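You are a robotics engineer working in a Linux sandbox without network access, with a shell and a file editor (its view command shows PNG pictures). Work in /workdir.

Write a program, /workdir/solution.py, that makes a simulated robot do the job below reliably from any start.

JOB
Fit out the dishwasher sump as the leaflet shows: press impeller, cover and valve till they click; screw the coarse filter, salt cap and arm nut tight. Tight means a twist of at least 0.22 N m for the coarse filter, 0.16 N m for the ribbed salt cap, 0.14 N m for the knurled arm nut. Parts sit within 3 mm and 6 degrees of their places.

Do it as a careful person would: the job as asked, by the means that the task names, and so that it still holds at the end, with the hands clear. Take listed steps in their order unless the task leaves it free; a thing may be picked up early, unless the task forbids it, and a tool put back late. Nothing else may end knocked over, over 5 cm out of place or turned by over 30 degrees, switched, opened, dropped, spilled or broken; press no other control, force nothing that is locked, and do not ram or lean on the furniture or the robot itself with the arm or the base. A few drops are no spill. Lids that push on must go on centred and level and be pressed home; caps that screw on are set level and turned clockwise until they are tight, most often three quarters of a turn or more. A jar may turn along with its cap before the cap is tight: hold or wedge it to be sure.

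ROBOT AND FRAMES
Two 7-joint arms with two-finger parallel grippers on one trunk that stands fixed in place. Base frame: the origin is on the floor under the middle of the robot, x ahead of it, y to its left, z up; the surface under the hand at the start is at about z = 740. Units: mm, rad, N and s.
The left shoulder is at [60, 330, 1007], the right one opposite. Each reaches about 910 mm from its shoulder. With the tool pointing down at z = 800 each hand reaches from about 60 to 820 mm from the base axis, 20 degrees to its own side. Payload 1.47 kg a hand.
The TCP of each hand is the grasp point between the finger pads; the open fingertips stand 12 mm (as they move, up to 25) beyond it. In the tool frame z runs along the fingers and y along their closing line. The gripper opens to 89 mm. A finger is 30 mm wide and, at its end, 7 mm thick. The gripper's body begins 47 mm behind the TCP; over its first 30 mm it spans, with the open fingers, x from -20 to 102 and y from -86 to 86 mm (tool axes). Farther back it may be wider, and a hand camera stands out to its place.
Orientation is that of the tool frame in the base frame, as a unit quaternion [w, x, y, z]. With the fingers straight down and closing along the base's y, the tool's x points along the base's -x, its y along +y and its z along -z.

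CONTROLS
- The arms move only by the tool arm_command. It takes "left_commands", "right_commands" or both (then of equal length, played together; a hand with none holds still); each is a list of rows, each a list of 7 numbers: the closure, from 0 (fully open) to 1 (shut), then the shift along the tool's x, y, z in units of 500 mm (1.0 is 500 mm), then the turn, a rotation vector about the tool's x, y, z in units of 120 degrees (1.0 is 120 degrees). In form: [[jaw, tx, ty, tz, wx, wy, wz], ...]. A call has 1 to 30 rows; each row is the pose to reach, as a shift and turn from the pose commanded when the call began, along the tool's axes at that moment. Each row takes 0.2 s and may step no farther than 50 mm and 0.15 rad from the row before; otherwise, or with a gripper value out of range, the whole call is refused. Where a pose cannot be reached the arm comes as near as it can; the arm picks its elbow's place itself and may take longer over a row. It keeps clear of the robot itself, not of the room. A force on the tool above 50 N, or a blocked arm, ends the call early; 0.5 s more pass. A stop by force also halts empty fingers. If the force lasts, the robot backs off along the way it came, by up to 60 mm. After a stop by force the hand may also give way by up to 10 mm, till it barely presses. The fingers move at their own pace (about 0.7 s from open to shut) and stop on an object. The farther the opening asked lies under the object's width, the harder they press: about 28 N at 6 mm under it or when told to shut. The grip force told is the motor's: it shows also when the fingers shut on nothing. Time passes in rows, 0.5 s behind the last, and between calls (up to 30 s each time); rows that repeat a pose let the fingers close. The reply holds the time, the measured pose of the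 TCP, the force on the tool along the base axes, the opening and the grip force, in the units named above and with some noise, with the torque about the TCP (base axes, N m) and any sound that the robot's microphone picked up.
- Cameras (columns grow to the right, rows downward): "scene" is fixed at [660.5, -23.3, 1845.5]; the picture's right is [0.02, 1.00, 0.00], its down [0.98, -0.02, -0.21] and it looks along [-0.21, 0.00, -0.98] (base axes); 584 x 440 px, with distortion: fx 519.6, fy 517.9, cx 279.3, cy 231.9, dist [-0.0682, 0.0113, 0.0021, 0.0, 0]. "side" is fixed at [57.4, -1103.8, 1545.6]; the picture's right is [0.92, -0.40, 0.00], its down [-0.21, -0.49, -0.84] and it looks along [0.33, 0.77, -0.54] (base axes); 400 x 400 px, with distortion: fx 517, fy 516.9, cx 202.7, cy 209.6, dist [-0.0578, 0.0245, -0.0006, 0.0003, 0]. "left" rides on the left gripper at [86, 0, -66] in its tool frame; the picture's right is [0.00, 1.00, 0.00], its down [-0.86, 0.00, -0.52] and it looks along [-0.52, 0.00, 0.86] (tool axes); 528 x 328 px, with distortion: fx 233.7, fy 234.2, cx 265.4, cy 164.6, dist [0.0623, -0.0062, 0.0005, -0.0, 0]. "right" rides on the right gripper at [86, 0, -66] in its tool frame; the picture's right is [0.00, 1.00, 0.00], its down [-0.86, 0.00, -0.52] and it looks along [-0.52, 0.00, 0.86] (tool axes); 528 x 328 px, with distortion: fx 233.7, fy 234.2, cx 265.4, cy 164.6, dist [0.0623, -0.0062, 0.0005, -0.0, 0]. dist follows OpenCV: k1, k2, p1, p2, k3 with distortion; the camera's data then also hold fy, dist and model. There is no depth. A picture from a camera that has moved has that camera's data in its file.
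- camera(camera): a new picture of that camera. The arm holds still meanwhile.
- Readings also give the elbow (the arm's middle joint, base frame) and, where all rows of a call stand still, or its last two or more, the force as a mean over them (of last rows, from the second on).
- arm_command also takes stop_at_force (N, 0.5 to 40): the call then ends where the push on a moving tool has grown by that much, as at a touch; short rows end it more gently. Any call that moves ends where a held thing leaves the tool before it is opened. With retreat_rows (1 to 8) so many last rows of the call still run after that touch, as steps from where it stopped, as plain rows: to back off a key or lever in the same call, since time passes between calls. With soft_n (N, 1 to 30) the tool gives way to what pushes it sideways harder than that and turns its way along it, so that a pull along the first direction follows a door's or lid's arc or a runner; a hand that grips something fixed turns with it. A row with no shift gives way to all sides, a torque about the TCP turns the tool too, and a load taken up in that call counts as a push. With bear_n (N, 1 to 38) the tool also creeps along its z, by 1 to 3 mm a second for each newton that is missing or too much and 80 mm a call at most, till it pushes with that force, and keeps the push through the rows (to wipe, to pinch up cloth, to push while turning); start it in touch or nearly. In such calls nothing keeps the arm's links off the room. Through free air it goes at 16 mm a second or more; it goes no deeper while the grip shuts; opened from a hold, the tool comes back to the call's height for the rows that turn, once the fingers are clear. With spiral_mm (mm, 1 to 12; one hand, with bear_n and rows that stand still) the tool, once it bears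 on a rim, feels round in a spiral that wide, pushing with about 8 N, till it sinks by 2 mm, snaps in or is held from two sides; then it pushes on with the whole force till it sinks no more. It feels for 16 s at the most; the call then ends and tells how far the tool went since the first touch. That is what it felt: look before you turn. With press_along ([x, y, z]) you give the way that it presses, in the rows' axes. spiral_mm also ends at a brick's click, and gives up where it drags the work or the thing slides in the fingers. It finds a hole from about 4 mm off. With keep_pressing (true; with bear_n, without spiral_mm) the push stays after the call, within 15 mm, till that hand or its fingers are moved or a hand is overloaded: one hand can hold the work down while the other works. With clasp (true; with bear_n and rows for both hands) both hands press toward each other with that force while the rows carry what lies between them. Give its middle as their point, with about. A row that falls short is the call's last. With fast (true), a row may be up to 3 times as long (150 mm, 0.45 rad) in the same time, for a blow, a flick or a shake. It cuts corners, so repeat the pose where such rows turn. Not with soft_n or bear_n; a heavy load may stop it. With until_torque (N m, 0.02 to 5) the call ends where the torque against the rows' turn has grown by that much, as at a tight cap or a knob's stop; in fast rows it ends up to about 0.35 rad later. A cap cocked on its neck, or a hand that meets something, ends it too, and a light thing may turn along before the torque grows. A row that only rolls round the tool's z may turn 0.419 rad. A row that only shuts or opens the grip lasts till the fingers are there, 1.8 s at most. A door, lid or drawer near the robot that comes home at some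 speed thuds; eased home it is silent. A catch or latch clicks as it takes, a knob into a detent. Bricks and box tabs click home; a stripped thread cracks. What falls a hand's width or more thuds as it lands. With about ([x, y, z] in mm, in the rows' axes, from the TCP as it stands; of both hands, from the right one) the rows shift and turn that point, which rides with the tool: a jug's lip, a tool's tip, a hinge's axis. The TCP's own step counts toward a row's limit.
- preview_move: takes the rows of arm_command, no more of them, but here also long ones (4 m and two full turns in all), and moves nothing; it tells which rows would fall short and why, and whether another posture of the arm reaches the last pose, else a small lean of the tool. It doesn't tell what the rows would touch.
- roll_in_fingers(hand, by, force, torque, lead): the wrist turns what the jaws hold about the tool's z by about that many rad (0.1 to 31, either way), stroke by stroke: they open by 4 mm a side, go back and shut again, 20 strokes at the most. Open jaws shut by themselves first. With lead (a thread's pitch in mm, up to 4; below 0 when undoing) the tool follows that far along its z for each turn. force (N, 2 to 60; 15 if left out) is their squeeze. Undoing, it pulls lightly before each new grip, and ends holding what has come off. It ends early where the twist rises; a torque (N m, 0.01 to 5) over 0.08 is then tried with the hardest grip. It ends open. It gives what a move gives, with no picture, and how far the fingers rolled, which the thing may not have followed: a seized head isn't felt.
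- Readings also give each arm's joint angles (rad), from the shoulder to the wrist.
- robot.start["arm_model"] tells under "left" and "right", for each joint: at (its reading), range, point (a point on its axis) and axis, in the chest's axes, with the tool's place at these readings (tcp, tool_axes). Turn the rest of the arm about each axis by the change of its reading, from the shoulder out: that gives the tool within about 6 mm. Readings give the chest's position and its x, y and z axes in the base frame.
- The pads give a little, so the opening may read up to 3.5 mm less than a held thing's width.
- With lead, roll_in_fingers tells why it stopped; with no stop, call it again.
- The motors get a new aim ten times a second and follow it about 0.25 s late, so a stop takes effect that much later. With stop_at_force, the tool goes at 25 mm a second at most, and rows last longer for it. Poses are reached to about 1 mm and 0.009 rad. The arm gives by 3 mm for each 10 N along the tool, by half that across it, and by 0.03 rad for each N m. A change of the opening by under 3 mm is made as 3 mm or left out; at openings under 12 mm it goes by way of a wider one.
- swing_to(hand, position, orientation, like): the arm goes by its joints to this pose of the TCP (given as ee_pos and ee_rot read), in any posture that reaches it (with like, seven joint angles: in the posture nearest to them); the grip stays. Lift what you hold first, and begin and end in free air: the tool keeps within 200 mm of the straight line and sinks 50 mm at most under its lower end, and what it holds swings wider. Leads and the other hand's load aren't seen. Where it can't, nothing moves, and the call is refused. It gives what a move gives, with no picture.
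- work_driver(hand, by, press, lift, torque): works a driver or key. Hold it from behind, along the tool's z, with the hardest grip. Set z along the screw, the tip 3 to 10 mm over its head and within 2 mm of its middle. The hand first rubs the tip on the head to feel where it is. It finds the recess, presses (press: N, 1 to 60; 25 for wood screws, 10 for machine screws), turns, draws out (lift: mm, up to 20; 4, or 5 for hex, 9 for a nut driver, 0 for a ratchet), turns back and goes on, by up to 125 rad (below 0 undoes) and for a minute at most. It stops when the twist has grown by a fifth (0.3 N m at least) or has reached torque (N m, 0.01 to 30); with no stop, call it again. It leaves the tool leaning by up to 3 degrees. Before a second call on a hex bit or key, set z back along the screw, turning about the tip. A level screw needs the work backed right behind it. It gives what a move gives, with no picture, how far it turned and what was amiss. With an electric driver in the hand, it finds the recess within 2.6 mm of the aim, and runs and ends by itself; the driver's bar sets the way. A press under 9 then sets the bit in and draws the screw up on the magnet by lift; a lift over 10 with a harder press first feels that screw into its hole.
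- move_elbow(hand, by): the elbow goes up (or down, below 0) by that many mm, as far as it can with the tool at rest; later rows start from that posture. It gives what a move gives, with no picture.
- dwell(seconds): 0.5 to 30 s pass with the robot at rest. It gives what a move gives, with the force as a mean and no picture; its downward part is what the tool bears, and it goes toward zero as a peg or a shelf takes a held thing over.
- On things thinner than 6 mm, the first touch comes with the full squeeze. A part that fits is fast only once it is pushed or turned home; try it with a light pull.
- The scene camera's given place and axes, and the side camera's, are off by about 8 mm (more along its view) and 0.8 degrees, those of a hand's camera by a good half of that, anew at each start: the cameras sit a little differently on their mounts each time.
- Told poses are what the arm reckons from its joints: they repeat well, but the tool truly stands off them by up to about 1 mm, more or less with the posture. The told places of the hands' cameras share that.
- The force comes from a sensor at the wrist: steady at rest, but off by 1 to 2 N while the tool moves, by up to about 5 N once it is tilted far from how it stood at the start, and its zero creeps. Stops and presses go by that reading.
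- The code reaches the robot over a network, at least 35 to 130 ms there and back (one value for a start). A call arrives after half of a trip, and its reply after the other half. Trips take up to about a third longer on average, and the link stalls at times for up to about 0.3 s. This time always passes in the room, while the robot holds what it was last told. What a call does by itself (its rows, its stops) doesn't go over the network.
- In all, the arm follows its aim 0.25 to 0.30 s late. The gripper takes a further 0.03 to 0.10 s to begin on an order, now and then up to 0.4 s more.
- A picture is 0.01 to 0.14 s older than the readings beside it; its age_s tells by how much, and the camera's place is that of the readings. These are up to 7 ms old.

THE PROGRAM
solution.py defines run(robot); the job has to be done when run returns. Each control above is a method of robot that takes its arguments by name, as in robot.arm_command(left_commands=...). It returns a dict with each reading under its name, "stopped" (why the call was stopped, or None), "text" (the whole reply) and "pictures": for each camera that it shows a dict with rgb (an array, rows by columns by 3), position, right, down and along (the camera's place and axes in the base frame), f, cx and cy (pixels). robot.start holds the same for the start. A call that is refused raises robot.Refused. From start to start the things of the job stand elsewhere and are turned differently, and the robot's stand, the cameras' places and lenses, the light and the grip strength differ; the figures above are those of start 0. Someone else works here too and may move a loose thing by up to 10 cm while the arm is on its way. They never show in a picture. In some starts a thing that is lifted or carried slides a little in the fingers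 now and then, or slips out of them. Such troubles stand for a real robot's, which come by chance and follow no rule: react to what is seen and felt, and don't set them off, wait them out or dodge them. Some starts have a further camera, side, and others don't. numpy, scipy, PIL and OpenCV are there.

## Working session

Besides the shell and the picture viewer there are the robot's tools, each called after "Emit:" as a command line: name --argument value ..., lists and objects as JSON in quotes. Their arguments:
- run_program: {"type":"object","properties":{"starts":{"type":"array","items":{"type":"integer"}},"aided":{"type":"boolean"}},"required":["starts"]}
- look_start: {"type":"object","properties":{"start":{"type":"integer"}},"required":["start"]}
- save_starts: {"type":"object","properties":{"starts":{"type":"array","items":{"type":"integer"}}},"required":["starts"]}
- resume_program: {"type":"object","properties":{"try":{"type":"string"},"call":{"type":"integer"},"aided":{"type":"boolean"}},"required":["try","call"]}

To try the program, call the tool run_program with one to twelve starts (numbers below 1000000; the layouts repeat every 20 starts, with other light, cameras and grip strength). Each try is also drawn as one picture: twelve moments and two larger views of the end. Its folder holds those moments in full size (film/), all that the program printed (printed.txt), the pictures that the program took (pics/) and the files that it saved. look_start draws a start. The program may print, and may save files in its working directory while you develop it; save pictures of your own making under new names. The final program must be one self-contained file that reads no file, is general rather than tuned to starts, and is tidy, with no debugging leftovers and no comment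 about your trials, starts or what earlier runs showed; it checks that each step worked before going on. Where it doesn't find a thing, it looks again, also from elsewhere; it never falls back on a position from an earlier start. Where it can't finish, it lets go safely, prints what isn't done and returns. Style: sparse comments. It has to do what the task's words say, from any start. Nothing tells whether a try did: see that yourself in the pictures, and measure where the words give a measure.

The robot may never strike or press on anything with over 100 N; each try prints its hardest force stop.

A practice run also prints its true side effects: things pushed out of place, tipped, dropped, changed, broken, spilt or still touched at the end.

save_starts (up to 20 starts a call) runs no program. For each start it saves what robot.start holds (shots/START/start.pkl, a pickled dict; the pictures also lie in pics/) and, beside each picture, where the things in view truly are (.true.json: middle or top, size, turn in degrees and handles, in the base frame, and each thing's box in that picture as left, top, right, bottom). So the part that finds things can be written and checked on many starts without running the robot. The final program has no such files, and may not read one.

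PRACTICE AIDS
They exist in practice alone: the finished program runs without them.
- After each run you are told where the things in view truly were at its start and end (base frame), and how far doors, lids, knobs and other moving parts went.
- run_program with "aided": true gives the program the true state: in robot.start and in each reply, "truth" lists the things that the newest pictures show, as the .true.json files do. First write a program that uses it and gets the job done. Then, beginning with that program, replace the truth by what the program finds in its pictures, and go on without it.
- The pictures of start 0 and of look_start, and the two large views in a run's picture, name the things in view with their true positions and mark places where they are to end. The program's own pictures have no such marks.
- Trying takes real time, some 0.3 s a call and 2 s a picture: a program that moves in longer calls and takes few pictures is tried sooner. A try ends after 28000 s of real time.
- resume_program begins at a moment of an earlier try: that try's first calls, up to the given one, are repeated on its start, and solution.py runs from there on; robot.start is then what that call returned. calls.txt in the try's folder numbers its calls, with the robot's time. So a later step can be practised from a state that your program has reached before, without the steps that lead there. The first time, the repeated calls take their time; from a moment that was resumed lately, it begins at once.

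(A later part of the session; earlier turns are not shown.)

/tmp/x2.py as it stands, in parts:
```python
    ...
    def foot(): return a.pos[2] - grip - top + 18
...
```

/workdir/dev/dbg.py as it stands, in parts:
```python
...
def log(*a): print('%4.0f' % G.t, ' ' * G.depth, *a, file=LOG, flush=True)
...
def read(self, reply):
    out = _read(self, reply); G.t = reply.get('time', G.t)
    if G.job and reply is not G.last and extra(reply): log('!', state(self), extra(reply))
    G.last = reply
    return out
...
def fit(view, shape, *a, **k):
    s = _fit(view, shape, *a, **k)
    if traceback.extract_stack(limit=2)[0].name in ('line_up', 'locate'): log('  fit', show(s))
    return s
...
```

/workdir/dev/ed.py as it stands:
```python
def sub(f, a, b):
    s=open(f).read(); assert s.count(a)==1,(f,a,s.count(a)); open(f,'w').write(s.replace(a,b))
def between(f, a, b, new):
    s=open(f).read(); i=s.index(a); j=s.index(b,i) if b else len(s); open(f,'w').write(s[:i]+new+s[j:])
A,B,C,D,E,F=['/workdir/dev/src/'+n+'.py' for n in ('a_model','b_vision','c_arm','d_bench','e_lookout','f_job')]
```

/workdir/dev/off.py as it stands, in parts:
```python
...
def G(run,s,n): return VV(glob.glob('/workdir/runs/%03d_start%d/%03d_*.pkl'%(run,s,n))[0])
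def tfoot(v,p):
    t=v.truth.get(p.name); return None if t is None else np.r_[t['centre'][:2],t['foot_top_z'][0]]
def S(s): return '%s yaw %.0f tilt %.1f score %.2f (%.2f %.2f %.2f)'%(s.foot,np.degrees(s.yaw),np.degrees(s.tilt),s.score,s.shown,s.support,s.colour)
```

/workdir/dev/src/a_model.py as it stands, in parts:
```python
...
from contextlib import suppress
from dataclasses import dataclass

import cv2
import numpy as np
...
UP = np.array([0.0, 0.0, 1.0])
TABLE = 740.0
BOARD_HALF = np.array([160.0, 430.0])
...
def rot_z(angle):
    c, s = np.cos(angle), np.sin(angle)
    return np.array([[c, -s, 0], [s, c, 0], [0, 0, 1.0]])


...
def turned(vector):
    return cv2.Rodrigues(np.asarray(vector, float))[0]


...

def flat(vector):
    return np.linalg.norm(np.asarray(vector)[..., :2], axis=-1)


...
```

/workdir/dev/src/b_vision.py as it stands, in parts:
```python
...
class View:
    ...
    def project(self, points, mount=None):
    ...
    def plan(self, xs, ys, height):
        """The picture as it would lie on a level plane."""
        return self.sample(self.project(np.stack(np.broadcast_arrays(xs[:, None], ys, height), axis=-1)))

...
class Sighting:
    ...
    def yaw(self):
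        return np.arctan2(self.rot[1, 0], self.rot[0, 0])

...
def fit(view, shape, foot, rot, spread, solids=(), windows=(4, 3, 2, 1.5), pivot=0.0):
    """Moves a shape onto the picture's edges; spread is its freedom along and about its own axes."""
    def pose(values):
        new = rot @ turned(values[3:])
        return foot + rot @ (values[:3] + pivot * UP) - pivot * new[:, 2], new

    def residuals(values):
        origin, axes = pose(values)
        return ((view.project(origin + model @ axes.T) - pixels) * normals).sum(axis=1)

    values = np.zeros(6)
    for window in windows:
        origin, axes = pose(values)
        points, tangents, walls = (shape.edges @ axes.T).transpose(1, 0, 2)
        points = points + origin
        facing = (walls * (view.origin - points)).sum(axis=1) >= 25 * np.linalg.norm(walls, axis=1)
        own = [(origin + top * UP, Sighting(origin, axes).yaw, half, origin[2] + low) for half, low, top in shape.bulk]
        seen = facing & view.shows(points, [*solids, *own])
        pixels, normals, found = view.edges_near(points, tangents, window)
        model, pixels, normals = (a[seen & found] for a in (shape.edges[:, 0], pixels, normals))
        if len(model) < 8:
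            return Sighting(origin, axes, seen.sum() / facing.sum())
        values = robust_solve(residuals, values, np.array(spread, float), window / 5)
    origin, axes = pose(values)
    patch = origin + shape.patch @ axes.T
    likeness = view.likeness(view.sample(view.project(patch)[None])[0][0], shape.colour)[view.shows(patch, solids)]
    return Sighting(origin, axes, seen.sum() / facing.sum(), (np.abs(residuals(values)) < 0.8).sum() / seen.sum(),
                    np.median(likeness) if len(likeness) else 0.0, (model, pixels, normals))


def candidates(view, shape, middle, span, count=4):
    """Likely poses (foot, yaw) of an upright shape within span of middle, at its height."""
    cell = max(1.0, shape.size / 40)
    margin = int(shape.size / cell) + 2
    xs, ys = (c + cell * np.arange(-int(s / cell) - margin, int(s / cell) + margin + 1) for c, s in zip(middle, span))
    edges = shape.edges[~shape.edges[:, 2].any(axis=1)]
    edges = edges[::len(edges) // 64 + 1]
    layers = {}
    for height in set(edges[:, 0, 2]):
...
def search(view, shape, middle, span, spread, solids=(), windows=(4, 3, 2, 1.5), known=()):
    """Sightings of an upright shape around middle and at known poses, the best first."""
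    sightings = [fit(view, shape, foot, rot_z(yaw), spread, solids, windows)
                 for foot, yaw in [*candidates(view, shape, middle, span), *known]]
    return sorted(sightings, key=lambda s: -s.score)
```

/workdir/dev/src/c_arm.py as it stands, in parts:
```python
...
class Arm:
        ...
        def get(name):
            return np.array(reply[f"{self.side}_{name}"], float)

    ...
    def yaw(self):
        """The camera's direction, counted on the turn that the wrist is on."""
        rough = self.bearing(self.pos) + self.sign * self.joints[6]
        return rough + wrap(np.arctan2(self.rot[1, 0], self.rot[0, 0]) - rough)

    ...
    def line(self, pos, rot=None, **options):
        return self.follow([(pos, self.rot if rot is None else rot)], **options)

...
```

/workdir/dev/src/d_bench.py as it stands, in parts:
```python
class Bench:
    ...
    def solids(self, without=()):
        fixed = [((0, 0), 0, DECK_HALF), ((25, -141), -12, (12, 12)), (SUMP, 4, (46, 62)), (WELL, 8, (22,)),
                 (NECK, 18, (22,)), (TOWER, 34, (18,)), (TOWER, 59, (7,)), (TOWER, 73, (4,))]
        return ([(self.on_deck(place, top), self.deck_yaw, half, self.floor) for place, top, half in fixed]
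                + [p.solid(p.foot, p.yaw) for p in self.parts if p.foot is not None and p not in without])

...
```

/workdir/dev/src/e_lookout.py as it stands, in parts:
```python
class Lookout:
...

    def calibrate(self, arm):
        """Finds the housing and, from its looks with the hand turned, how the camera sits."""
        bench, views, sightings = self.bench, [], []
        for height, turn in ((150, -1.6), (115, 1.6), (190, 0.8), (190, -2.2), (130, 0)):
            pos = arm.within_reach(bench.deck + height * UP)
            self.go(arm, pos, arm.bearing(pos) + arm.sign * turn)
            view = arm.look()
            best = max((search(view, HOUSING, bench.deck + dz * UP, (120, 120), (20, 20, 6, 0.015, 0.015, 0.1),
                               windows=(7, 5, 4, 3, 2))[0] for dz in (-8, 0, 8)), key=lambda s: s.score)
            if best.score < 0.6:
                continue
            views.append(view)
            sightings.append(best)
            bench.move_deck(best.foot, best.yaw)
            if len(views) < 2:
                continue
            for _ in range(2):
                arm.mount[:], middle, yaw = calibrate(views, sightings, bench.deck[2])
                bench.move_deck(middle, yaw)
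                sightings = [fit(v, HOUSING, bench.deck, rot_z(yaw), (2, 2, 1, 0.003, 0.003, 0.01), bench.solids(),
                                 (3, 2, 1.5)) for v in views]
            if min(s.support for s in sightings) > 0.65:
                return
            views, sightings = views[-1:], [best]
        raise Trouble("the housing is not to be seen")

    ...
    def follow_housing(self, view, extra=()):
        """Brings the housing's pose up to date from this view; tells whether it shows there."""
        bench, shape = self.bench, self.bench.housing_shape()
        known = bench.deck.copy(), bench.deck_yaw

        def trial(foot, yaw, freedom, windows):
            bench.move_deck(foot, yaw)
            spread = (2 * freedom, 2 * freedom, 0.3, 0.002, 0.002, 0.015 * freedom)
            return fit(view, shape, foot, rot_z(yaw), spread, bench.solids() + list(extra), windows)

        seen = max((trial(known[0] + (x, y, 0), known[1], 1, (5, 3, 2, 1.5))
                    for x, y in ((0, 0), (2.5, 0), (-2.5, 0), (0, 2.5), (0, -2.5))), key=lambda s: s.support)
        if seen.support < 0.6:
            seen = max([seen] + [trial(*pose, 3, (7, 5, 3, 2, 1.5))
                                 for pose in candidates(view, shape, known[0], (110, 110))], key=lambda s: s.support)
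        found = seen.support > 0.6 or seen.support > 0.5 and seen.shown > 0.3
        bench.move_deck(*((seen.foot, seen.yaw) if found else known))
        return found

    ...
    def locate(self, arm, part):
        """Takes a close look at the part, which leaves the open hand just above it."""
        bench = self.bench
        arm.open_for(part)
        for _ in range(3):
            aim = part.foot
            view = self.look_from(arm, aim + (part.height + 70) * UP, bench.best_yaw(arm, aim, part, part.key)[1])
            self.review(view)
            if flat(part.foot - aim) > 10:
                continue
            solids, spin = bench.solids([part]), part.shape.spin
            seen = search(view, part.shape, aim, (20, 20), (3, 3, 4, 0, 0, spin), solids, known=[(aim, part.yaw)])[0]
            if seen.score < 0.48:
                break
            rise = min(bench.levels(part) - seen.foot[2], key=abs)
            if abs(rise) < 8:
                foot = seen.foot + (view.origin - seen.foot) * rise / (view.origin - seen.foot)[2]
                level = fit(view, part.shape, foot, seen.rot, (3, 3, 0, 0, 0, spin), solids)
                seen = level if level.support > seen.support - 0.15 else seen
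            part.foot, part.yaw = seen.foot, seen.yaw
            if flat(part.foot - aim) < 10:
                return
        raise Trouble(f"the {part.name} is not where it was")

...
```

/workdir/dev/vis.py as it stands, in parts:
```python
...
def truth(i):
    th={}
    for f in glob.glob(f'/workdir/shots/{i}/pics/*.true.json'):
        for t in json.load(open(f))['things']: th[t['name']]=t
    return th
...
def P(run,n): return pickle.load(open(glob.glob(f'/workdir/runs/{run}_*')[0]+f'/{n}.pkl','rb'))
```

```bash
cd /workdir/runs; c() { sed 's/  */ /g; s/\[ /[/g; s/ \]/]/g' | cut -c1-190; }; for d in 016_start*; do echo -n "$d: "; awk '/TRIAL/{n=0} /EASE/{n++} /RESULT/{printf "%d:%s ", n, $3}' $d/log.txt; grep -hE "TROUBLE" $d/log.txt | c | tr '\n' ' '; echo; done; for d in 016_start*; do grep -hE "LANDED" $d/log.txt | c | sed "s/^ *[0-9]* LANDED/${d: -2}/; s/array//"; done | sort -k2,3
```

```text
016_start80: 6:-0.2 4:-0.2 2:-0.2 1:-0.2 3:-0.1 
016_start81: 6:3.0 3:-0.3 6:5.3 2:-0.4 6:5.3 
016_start82: 5:-0.2 4:-0.2 3:-0.5 4:-0.5 5:-0.8  354 TROUBLE the bearing ring is not where it was 
016_start83: 6:2.5 3:0.0 1:-0.2 6:6.2 4:-0.3 
016_start84: 6:5.5 6:4.5 3:1.4 3:-0.4 5:1.2  378 TROUBLE the right hand met something  430 TROUBLE the fingers missed the check valve 
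016_start85: 6:14.3 4:-0.2 6:3.6 6:4.0 2:1.4  358 TROUBLE the bearing ring is not where it was 
016_start86:  114 TROUBLE the left hand was stopped as it rose 
016_start87:  118 TROUBLE the left hand was stopped as it rose  260 TROUBLE the fingers missed the pump impeller 
016_start88: 2:-0.1 1:-0.1 6:-0.4 6:5.6 6:-0.4  348 TROUBLE the bearing ring is not where it was 
016_start89: 4:0.1 3:-0.1 1:-0.3 1:-0.4 2:-0.5  287 TROUBLE the right hand met something 
86 bearing ring (([12.7, -29.8, 59.]), [859.0, 883.0], 25, -82.0)
87 bearing ring (([12.3, -30. , 37.]), [846.0, 853.0], 0, -89.0)
89 bearing ring (([8.3, -109.2, 3.]), [812.0, 819.0], 0, -89.0)
81 check valve (([12.5, 142.4, -36.]), [762.0, 791.0], 0, -99.0)
83 check valve (([53.3, 36.1, 8.]), [801.0, 839.0], 53, -105.0)
85 check valve (([-71.6, 221.1, -36.]), [762.0, 791.0], 180, -78.0)
86 check valve (([-9.3, 237.2, -38.]), [757.0, 790.0], 92, 94.0)
80 coarse filter (([-34. , 264.1, -20.]), [740.0, 844.0], 74, -112.0)
82 coarse filter (([-122.3, 289.1, -20.]), [752.0, 832.0], 74, -92.0)
89 coarse filter (([-32.7, 63.8, 7.]), [791.0, 847.0], 0, -94.0)
87 knurled arm nut (([76.3, -241. , -41.]), [762.0, 780.0], 0, -86.0)
88 pump cover None
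81 pump impeller (([77.5, 246.4, -38.]), [762.0, 786.0], 0, -90.0)
84 pump impeller (([1.9, 143.3, -38.]), [762.0, 786.0], 0, -108.0)
85 pump impeller (([61.4, 149.1, -38.]), [750.0, 797.0], 124, 63.0)
86 pump impeller (([143.7, 338.2, -38.]), [762.0, 786.0], 0, -102.0)
89 pump impeller (([58.3, 153.8, -38.]), [762.0, 786.0], 0, -95.0)
80 ribbed salt cap (([-49. , -89.9, 32.]), [827.0, 861.0], 13, -151.0)
82 ribbed salt cap (([-92.3, 242.1, -785.]), [-10.0, 63.0], 89, 69.0)
83 ribbed salt cap (([-32.7, -313.9, -41.]), [762.0, 781.0], 0, -91.0)
88 ribbed salt cap (([-51.3, -223.8, -38.]), [761.0, 786.0], 5, -134.0)
80 seal ring (([-49. , -92.9, 14.]), [807.0, 846.0], 27, -92.0)
81 seal ring (([-48.5, -91.6, 15.]), [808.0, 845.0], 27, -100.0)
82 seal ring (([-48.3, -92.9, 15.]), [807.0, 846.0], 27, -93.0)
83 seal ring (([-47.7, -92.9, 13.]), [809.0, 842.0], 24, -94.0)
84 seal ring (([-50.1, -88.7, 16.]), [806.0, 849.0], 29, -98.0)
85 seal ring (([-45.6, -91.9, 14.]), [813.0, 838.0], 18, -89.0)
86 seal ring (([-48.3, -91.8, 14.]), [810.0, 842.0], 26, -93.0)
87 seal ring (([-48.7, -92. , 14.]), [809.0, 843.0], 27, -97.0)
88 seal ring (([-95.3, -198.8, -48.]), [762.0, 766.0], 0, -94.0)
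80 short spray arm (([12. , -29.9, 41.]), [846.0, 860.0], 0, 91.0)
81 short spray arm (([12.5, -170.6, -6.]), [761.0, 852.0], 18, -75.0)
82 short spray arm (([35.7, -190.9, -37.]), [761.0, 788.0], 4, 33.0)
83 short spray arm (([31.3, -185.9, -37.]), [761.0, 789.0], 4, 33.0)
84 short spray arm (([-12.1, -268.7, -39.]), [760.0, 785.0], 9, 54.0)
85 short spray arm (([15.4, -180.9, -10.]), [760.0, 845.0], 18, 53.0)
86 short spray arm (([3.7, -311.8, -41.]), [762.0, 781.0], 7, 17.0)
87 short spray arm (([17.3, -90. , 7.]), [812.0, 826.0], 0, 50.0)
88 short spray arm (([9.7, -188.8, -9.]), [761.0, 844.0], 16, -76.0)
89 short spray arm (([8.3, -248.2, -40.]), [761.0, 784.0], 5, -34.0)
80 thrust washer (([-2. , -277.9, -48.]), [762.0, 766.0], 0, -99.0)
81 thrust washer (([11.5, -30.6, 36.]), [846.0, 850.0], 0, -101.0)
83 thrust washer (([9.3, -94.9, 2.]), [812.0, 816.0], 0, -93.0)
```

```bash
cd /workdir/runs; c() { sed 's/  */ /g; s/\[ /[/g; s/ \]/]/g' | cut -c1-260; }; for s in 86 87; do grep -B7 -A1 "TROUBLE the left" 016_start$s/log.txt | c; done; for s in 82 85 88; do echo == $s; grep -B9 "TROUBLE the bearing" 016_start$s/log.txt | c | grep -v follow | cut -c1-150; done; for s in 84 87; do echo == $s; grep -B6 "TROUBLE the fingers missed" 016_start$s/log.txt | c| cut -c1-190; done
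```

```text
 101 < lay l [-33.7 63.5 82.5] yaw 1.65 F [0.4 -0.4 0.2] Tz 0.00 w 67.2/0 micro filter@[-33.3 63.9 -34.] 4 -> 
 101 < install micro filter@[-33.3 63.9 -34.] 4 -> 
 104 look 012_flat_filter TRUE [59.7 244.2 -42.] 0.0 tilt 0
 104 fit seen [59.5 244.8 -42.] score 0.80 (1.00 0.80 0.91) tilt 0.0 yaw 0.2
 104 < locate l [60.4 245.7 50.7] yaw 1.57 F [0.5 -0.3 0.1] Tz 0.00 w 80.4/0 flat filter@[59.5 244.8 -42.] 0 -> 
 112 < grip l [59.9 244.9 -17.9] yaw 1.57 F [-0.4 0.2 0.1] Tz 0.00 w 66.8/28 flat filter@[59.5 244.8 -42.] 0 1.57 -> 
 114 ! l [59.4 244.6 73.1] yaw 1.57 F [0.2 0.2 0.3] Tz 0.00 w 0.0/22 ['stopped in row 6 (left hand): the held thing left the tool; the commanded pose is now the measured one']
 114 TROUBLE the left hand was stopped as it rose
 114 > let_go
 101 < lay l [-33. 63.9 81.7] yaw -0.25 F [0.1 0.1 0.] Tz 0.00 w 67.2/0 micro filter@[-32.5 64.3 -34.] -104 -> 
 101 < install micro filter@[-32.5 64.3 -34.] -104 -> 
 104 look 012_flat_filter TRUE [60.3 245. -42.] 0.0 tilt 0
 104 fit seen [60.8 245.5 -42.] score 0.80 (1.00 0.80 0.97) tilt 0.0 yaw 179.6
 104 < locate l [60.6 245.3 50.1] yaw -1.58 F [0.1 -0.1 -0.1] Tz 0.00 w 81.1/0 flat filter@[60.8 245.5 -42.] 180 -> 
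 116 < grip l [60.6 245.7 -17.6] yaw -1.58 F [0.3 0.1 -0.2] Tz -0.03 w 66.8/28 flat filter@[60.8 245.5 -42.] 180 -1.58 -> 
 118 ! l [61.2 245.8 72.6] yaw -1.58 F [0. 0.2 -0.1] Tz -0.01 w 0.0/21 ['stopped in row 6 (left hand): the held thing left the tool; the commanded pose is now the measured one']
 118 TROUBLE the left hand was stopped as it rose
 118 > let_go
== 82
 333 < grip r [-106.4 -197.8 -24.8] yaw 1.54 F [0. -0.4 0.3] Tz 0.01 w 10.8/28 seal ring@[-84.3 -198.7 -50.] 0 1.54 -> 
 333 PLAN 10
 335 DROP
 339 look 025_seal_ring TRUE [-48.3 -92.9 -5.] -3.0 tilt 27
 339 LANDED seal ring (array([-48.3, -92.9, 15.]), [807.0, 846.0], 27, -93.0)
 345 look 026_seal_ring TRUE [-48.3 -92.9 -5.] -3.0 tilt 27
 351 look 027_seal_ring TRUE [-48.3 -92.9 -5.] -3.0 tilt 27
 354 look 028_bearing_ring TRUE [0.7 -198.9 -50.] 0.0 tilt 0
 354 X locate Trouble('the bearing ring is not where it was')
 354 TROUBLE the bearing ring is not where it was
== 85
 336 PLAN 17
 338 DROP
 344 look 025_short_spray_arm TRUE [15.4 -180.9 -52.] 143.0 tilt 18
 344 LANDED short spray arm (array([15.4, -180.9, -10.]), [760.0, 845.0], 18, 53.0)
 350 look 026_short_spray_arm TRUE [15.4 -180.9 -52.] 143.0 tilt 18
 356 look 027_short_spray_arm TRUE [15.4 -180.9 -52.] 143.0 tilt 18
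 358 look 028_bearing_ring TRUE [0.4 -198.9 -50.] 0.0 tilt 0
 358 assign [] left ['short spray arm']
 358 X locate Trouble('the bearing ring is not where it was')
 358 TROUBLE the bearing ring is not where it was
== 88
 327 PLAN 6
 329 DROP
 334 look 025_seal_ring TRUE [-95.3 -198.8 -50.] -4.0 tilt 0
 334 LANDED seal ring (array([-95.3, -198.8, -48.]), [762.0, 766.0], 0, -94.0)
 340 look 026_seal_ring TRUE [-95.3 -198.8 -50.] -4.0 tilt 0
 346 look 027_seal_ring TRUE [-95.3 -198.8 -50.] -4.0 tilt 0
 348 look 028_bearing_ring TRUE [-0.3 -200.8 -50.] 0.0 tilt 0
 348 assign [] left ['short spray arm']
 348 X locate Trouble('the bearing ring is not where it was')
 348 TROUBLE the bearing ring is not where it was
== 84
 410 < set_down l [-74. 174.7 -5.5] yaw 1.60 F [-0.1 0.1 -0.1] Tz 0.01 w 32.3/0 [564.5 60.5 762.] 0.00 -> 
 419 look 030_check_valve TRUE [-73.1 175.3 -50.] -5.0 tilt 0
 419 assign [] left ['check valve', 'coarse filter']
 419 fit seen [-73.7 174.8 -50.] score 0.50 (1.00 0.56 0.48) tilt 0.0 yaw 0.0
 419 < locate r [-73.9 174.7 48.4] yaw -1.69 F [-0.1 -0.2 0.] Tz 0.00 w 35.9/0 check valve@[-73.7 174.8 -50.] 0 -> 
 430 X grip Trouble('the fingers missed the check valve')
 430 TROUBLE the fingers missed the check valve
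== 87
 239 look 027_knurled_arm_nut TRUE [76.3 -241. -50.] 4.0 tilt 0
 245 look 028_knurled_arm_nut TRUE [76.3 -241. -50.] 4.0 tilt 0
 254 look 029_pump_impeller TRUE [90.3 370. -50.] 0.0 tilt 0
 254 fit seen [90.5 370.2 -50.] score 0.83 (0.88 0.83 0.72) tilt 0.0 yaw 0.0
 254 < locate l [90.1 370. 45.4] yaw 1.60 F [0.2 0.1 0.] Tz 0.00 w 25.6/0 pump impeller@[90.5 370.2 -50.] 0 -> 
 260 X grip Trouble('the fingers missed the pump impeller')
 260 TROUBLE the fingers missed the pump impeller
```

```bash
cd /workdir/dev
cat > /tmp/t8.py <<'E'
exec(open('/workdir/dev/off.py').read())
v=G(15,75,32); p=v.P['short']; f=np.array([537.8,-490.3,762.]); 
s=fit(v,p.shape,tfoot(v,p),rot_z(np.pi/2),(3,3,0,0,0,.1)); print(S(s))
ims=[]
for h in (14,17):
    rgb,_=v.plan(s.foot[0]+np.arange(-130,130,.2),s.foot[1]+np.arange(-25,25,.2),762+h); im=rgb.transpose(1,0,2).clip(0,255).astype(np.uint8)[...,::-1].copy()
    for x in range(-130,130,10): cv2.line(im,((x+130)*5,0),((x+130)*5,12 if x%50 else 30),(0,0,255),1)
    ims.append(im)
row=[]
for s_,n in ((82,25),(80,None),(82,None),(86,None)):
    pass
cv2.imwrite('/tmp/d03.png',np.vstack(ims))
# list dataset
for d in sorted(glob.glob('/workdir/runs/016_start*')):
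    L=open(d+'/log.txt').read().split('\n'); out=[]
    for k,l in enumerate(L):
        if 'LANDED' in l and 'None' not in l:
            n=int(L[k-1].split('look ')[1][:3]); out.append('%s:%d'%(l.split('LANDED ')[1].split(' (')[0].replace(' ','_')[:9],n))
    print(d[-2:],*out)
E
python3 /tmp/t8.py
```

```text
[ 538.05 -489.66  762.  ] yaw 90 tilt 0.0 score 1.00 (0.88 1.00 0.92)
80 short_spr:21 thrust_wa:25 seal_ring:29 ribbed_sa:33 coarse_fi:37
81 thrust_wa:21 seal_ring:25 short_spr:29 check_val:33 pump_impe:37
82 short_spr:21 seal_ring:25 ribbed_sa:30 coarse_fi:32
83 short_spr:21 seal_ring:25 thrust_wa:29 check_val:34 ribbed_sa:38
84 short_spr:21 seal_ring:25 pump_impe:33
85 seal_ring:21 short_spr:25 check_val:30 pump_impe:34
86 short_spr:14 seal_ring:18 bearing_r:22 check_val:26 pump_impe:30
87 bearing_r:14 seal_ring:18 short_spr:22 knurled_a:26
88 short_spr:21 seal_ring:25 ribbed_sa:30
89 bearing_r:21 short_spr:25 pump_impe:30 coarse_fi:34
```

View /tmp/d03.png

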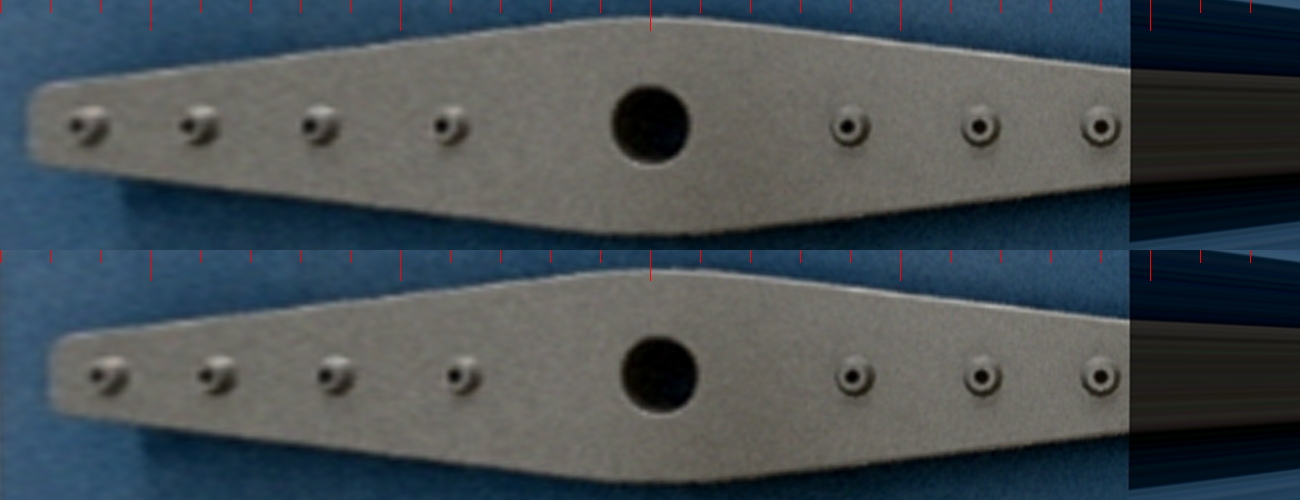

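```bash
cd /workdir/dev; cat > /tmp/t9.py <<'E'
exec(open('/workdir/dev/off.py').read())
items=[(81,30,'short spray arm'),(82,22,'short spray arm'),(85,26,'short spray arm'),(80,30,'seal ring'),(84,27,'seal ring'),(86,23,'bearing ring'),(83,35,'check valve'),(85,31,'check valve'),(86,27,'check valve'),(80,38,'coarse filter'),(82,33,'coarse filter'),(85,35,'pump impeller'),(80,34,'ribbed salt cap'),(88,31,'ribbed salt cap'),(89,35,'coarse filter')]
ims=[]
for s,n,name in items:
    v=G(16,s,n); c=v.project(np.array(v.truth[name]['centre'])); h=130 if 'arm' in name else 65
    im=np.pad(v.rgb,((140,140),(140,140),(0,0)))[int(c[1])+140-h:int(c[1])+140+h,int(c[0])+140-h:int(c[0])+140+h]
    ims.append(cv2.resize((255*(im/255.)**0.75).astype(np.uint8)[...,::-1],(270,270),interpolation=cv2.INTER_CUBIC))
cv2.imwrite('/tmp/d04.png',np.vstack([np.hstack(ims[k:k+5]) for k in (0,5,10)]))
E
python3 /tmp/t9.py
```

```text
(no output)
```

View /tmp/d04.png

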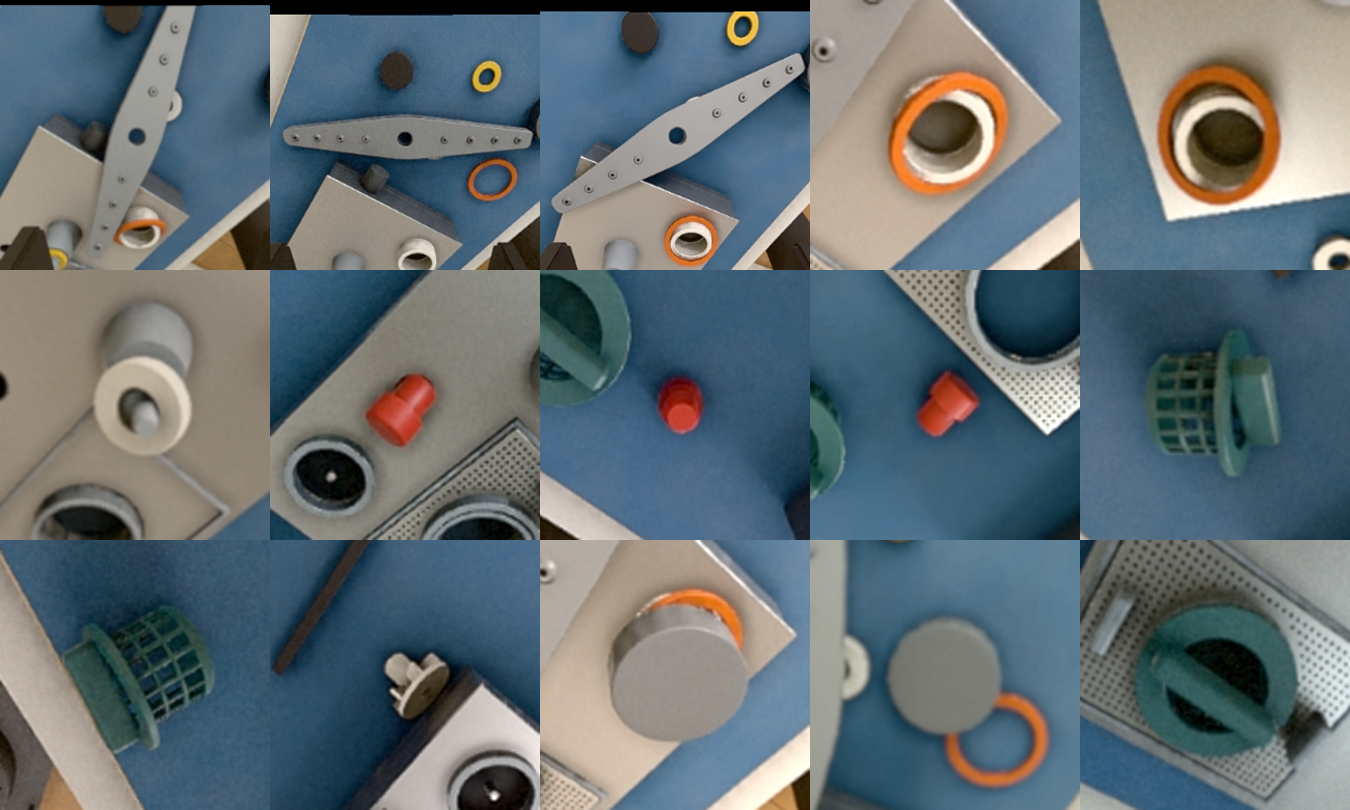

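```bash
cd /workdir/dev; cat > /tmp/e4.py <<'E'
exec(open('/workdir/dev/ed.py').read())
between(B,"def candidates(","def calibrate(",'''def candidates(view, shape, middle, span, count=4, tilt=LEVEL):
    """Likely poses (foot, rot) of a shape at the height of middle and within span, so tilted and turned any way."""
    cell = max(1.0, shape.size / 40)
    margin = int(np.linalg.norm(shape.edges[:, 0], axis=1).max() / cell) + 2
    xs, ys = (c + cell * np.arange(-int(s / cell) - margin, int(s / cell) + margin + 1) for c, s in zip(middle, span))
    edges = shape.edges[~shape.edges[:, 2].any(axis=1)]
    edges = edges[::len(edges) // 64 + 1]
    yaws = np.arange(0, (shape.period if tilt is LEVEL else 2 * np.pi) + 1e-6, 2 * cell / shape.size)
    rots = np.array([rot_z(yaw) @ tilt for yaw in yaws])
    points, tangents = (a @ rots.transpose(0, 2, 1) for a in (np.vstack([edges[:, 0], shape.patch]), edges[:, 1]))
    tangents -= tangents[..., 2:] * (view.origin - middle) / (view.origin - middle)[2]
    sectors = np.round(np.arctan2(tangents[..., 1], tangents[..., 0]) * 8 / np.pi).astype(int) % 8
    cells = np.round(points[..., :2] / cell).astype(int) + margin
    rows, columns = len(xs) - 2 * margin, len(ys) - 2 * margin
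    outline, colour = np.zeros((2, len(yaws), (rows + 1) // 2, (columns + 1) // 2), np.float32)
    storeys = np.round(points[0, :, 2] / (3 * cell))
    for storey in np.unique(storeys):
        rgb, usable = view.plan(xs, ys, middle[2] + points[0, storeys == storey, 2].mean())
        directions, likeness = edge_maps(rgb, usable), view.likeness(rgb, shape.colour) * usable
        for k, n in product(range(len(yaws)), np.flatnonzero(storeys == storey)):
            total, layer = (outline, directions[sectors[k, n]]) if n < len(edges) else (colour, likeness)
            i, j = cells[k, n]
            total[k] += layer[i:i + rows:2, j:j + columns:2]
    scores = outline * np.minimum(colour / len(shape.patch) + 0.05, 0.4)
    best, score, found = scores.argmax(axis=0), scores.max(axis=0), []
    for _ in range(count):
        i, j = np.unravel_index(score.argmax(), score.shape)
        found.append((np.array([xs[margin + 2 * i], ys[margin + 2 * j], middle[2]]), rots[best[i, j]]))
        score[max(i - 3, 0):i + 4, max(j - 3, 0):j + 4] = -np.inf
    return found


''')
sub(B,"def candidates(",'''def edge_maps(rgb, usable):
    """For eight directions, how well an edge at each cell runs that way."""
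    dx, dy = np.gradient(cv2.GaussianBlur(rgb, (0, 0), 0.7), axis=(0, 1))
    twice = ((dx + 1j * dy) ** 2).sum(axis=2) * usable / ((dx * dx + dy * dy).sum(axis=2) + 60)
    return [cv2.GaussianBlur((-twice * np.exp(-1j * sector * np.pi / 4)).real.astype(np.float32), (0, 0), 0.8)
            for sector in range(8)]


def candidates(''')
sub(B,'''[fit(view, shape, foot, rot_z(yaw), spread, solids, windows)
                 for foot, yaw in [*candidates''','''[fit(view, shape, foot, rot, spread, solids, windows)
                 for foot, rot in [*candidates''')
sub(A,"from dataclasses import dataclass\n","from dataclasses import dataclass\nfrom itertools import product\n")
sub(A,"TABLE = 740.0","LEVEL = np.eye(3)\nTABLE = 740.0")
sub(A,'''def flat(vector):''','''def heading(rot):
    return np.arctan2(rot[1, 0], rot[0, 0])


def flat(vector):''')
sub(B,"return np.arctan2(self.rot[1, 0], self.rot[0, 0])","return heading(self.rot)")
sub(B,"Sighting(origin, axes).yaw","heading(axes)")
sub(C,"np.arctan2(self.rot[1, 0], self.rot[0, 0]) - rough","heading(self.rot) - rough")
sub(E,'''            seen = max([seen] + [trial(*pose, 3, (7, 5, 3, 2, 1.5))
                                 for pose in candidates(view, shape, known[0], (110, 110))], key=lambda s: s.support)''',
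'''            seen = max([seen] + [trial(foot, heading(rot), 3, (7, 5, 3, 2, 1.5)) for foot, rot
                                 in candidates(view, shape, known[0], (110, 110))], key=lambda s: s.support)''')
sub(E,"known=[(aim, part.yaw)]","known=[(aim, rot_z(part.yaw))]")
E
python3 /tmp/e4.py
cat > /tmp/t10.py <<'E'
exec(open('/workdir/dev/off.py').read())
def tumbled(v,part,middle):
    b=v.bench; shape=part.shape; out=[]; solids=b.solids([part])
    body=np.vstack([part.footprint,part.footprint+part.height*UP])
    for axis,angle in product(LEVEL[:1+bool(shape.period)],(0.15,0.33,0.6,1.0,1.5)):
        tilt=turned(axis*angle); z=(body@tilt.T)[:,2]
        if np.ptp(z)>110: continue
        for level in b.floor+np.array([0,50]):
            for foot,rot in candidates(v,shape,np.r_[middle[:2],level-z.min()],(120,120),2,tilt):
                out.append(fit(v,shape,foot,rot,(3,3,4,0.15,0.15,shape.spin),solids,(5,4,3,2,1.5)))
    return sorted(out,key=lambda s:-s.score)
items=[(16,81,29,'short'),(16,82,21,'short'),(16,84,21,'short'),(16,85,25,'short'),(16,88,21,'short'),(15,63,33,'short'),(16,80,29,'seal'),(16,84,25,'seal'),(16,85,21,'seal'),(16,86,22,'bearing'),(16,83,34,'check'),(16,80,33,'ribbed'),(16,88,30,'ribbed'),(16,80,37,'coarse'),(16,86,26,'check')]
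if __name__=='__main__':
  for r,s,n0,k in items:
    for n in range(n0+(r==16),n0+3):
        v=G(r,s,n); p=v.P[k]; t=v.truth.get(p.name)
        if t is None: continue
        c=np.array(t['centre']); t0=time.time(); o=tumbled(v,p,c+[20,-15,0])
        cen=lambda q:q.foot+q.rot[:,2]*p.height/2
        far=[q.score for q in o if flat(cen(q)-c)>20]
        print(s,n,k,'true tilt',t['tilt'],'| err',np.round(cen(o[0])-c,1),'tilt %.0f score %.2f (%.2f %.2f %.2f) false %.2f %.0fs'%(np.degrees(o[0].tilt),o[0].score,o[0].shown,o[0].support,o[0].colour,max(far+[0]),time.time()-t0),flush=True)
E
python3 /tmp/t10.py
```

```text
81 30 short true tilt 18 | err [-103.1  -33.7   27. ] tilt 50 score 0.92 (0.96 0.92 0.75) false 0.92 1s
81 31 short true tilt 18 | err [125.  -40.4 -23.5] tilt 60 score 0.93 (0.83 0.93 0.90) false 0.93 1s
82 22 short true tilt 4 | err [ 2.2 -2.7  9.1] tilt 7 score 0.80 (1.00 0.80 0.95) false 0.64 1s
82 23 short true tilt 4 | err [-0.2  0.6 -0.5] tilt 5 score 0.98 (1.00 0.98 0.87) false 0.84 1s
84 22 short true tilt 9 | err [-0.5 -0.9 -0.2] tilt 8 score 0.97 (1.00 0.97 0.88) false 0.62 1s
84 23 short true tilt 9 | err [-0.2 -0.5  1.1] tilt 8 score 0.97 (0.86 0.97 0.89) false 0.92 1s
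85 26 short true tilt 18 | err [ 0.5 -1.1  2.6] tilt 17 score 0.88 (1.00 0.88 0.81) false 0.57 1s
85 27 short true tilt 18 | err [125.5 -90.  -19.9] tilt 63 score 0.99 (0.91 0.99 0.75) false 0.99 1s
88 22 short true tilt 16 | err [-97.3 104.1  30.7] tilt 50 score 1.00 (1.00 1.00 0.82) false 1.00 1s
88 23 short true tilt 16 | err [0.4 0.8 0.7] tilt 17 score 0.91 (0.90 0.91 0.77) false 0.87 1s
63 33 short true tilt 90 | err [-54.4  74.8  25.4] tilt 19 score 0.37 (0.92 0.42 0.46) false 0.37 1s
63 34 short true tilt 90 | err [-9.6 19.7 -0.8] tilt 63 score 0.69 (0.96 0.69 0.87) false 0.69 1s
63 35 short true tilt 90 | err [ -3.4 -62.3 -48.9] tilt 52 score 0.91 (0.61 0.91 0.95) false 0.91 1s
80 30 seal true tilt 27 | err [-1.4 -0.2 -1.2] tilt 27 score 0.94 (0.68 0.94 0.83) false 0.49 3s
80 31 seal true tilt 27 | err [-0.8 -1.8 -1.7] tilt 27 score 0.90 (0.63 0.90 0.95) false 0.13 3s
84 26 seal true tilt 29 | err [ 0.  -0.7  0.8] tilt 31 score 0.82 (0.66 0.82 0.83) false 0.00 3s
84 27 seal true tilt 29 | err [-0.9 -1.3 -2.7] tilt 28 score 0.83 (0.78 0.83 0.72) false 0.28 3s
85 22 seal true tilt 18 | err [ 0.1  1.4 -2.4] tilt 21 score 0.97 (0.72 0.97 0.95) false 0.12 3s
85 23 seal true tilt 18 | err [ 0.1 -0.4 -1.3] tilt 19 score 0.91 (0.60 0.91 0.86) false 0.21 2s
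86 23 bearing true tilt 25 | err [-19.9  19.3 -46.5] tilt 36 score 0.44 (0.34 0.64 0.81) false 0.44 2s
86 24 bearing true tilt 25 | err [-38.9 -55.7 -44.3] tilt 94 score 0.50 (0.51 0.50 0.89) false 0.50 2s
83 35 check true tilt 53 | err [26.5 -2.7  5.5] tilt 79 score 0.51 (1.00 0.63 0.35) false 0.51 1s
83 36 check true tilt 53 | err [-24.3   3.5   3.8] tilt 91 score 0.59 (1.00 0.59 0.83) false 0.59 1s
80 34 ribbed true tilt 13 | err [  9.6 -53.5  -4.7] tilt 82 score 0.72 (1.00 0.73 0.68) false 0.72 3s
80 35 ribbed true tilt 13 | err [ 1.9 -6.  -7.7] tilt 32 score 0.82 (0.55 0.82 0.97) false 0.79 3s
88 31 ribbed true tilt 5 | err [ 1.  -0.4  2.1] tilt 11 score 0.90 (1.00 0.90 0.86) false 0.63 3s
88 32 ribbed true tilt 5 | err [ 0.3 -0.  -0.8] tilt 5 score 0.92 (1.00 0.92 0.94) false 0.65 3s
80 38 coarse true tilt 74 | err [ 6.7 22.1 54. ] tilt 86 score 0.32 (0.88 0.55 0.11) false 0.32 10s
80 39 coarse true tilt 74 | err [ 35.2 -11.2   5.8] tilt 85 score 0.70 (0.90 0.70 0.89) false 0.70 11s
86 27 check true tilt 92 | err [27.6  1.6 -0.7] tilt 89 score 0.62 (0.52 0.71 0.44) false 0.62 2s
86 28 check true tilt 92 | err [28.4  0.7 -1.2] tilt 93 score 0.79 (0.52 0.79 0.84) false 0.79 1s
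```

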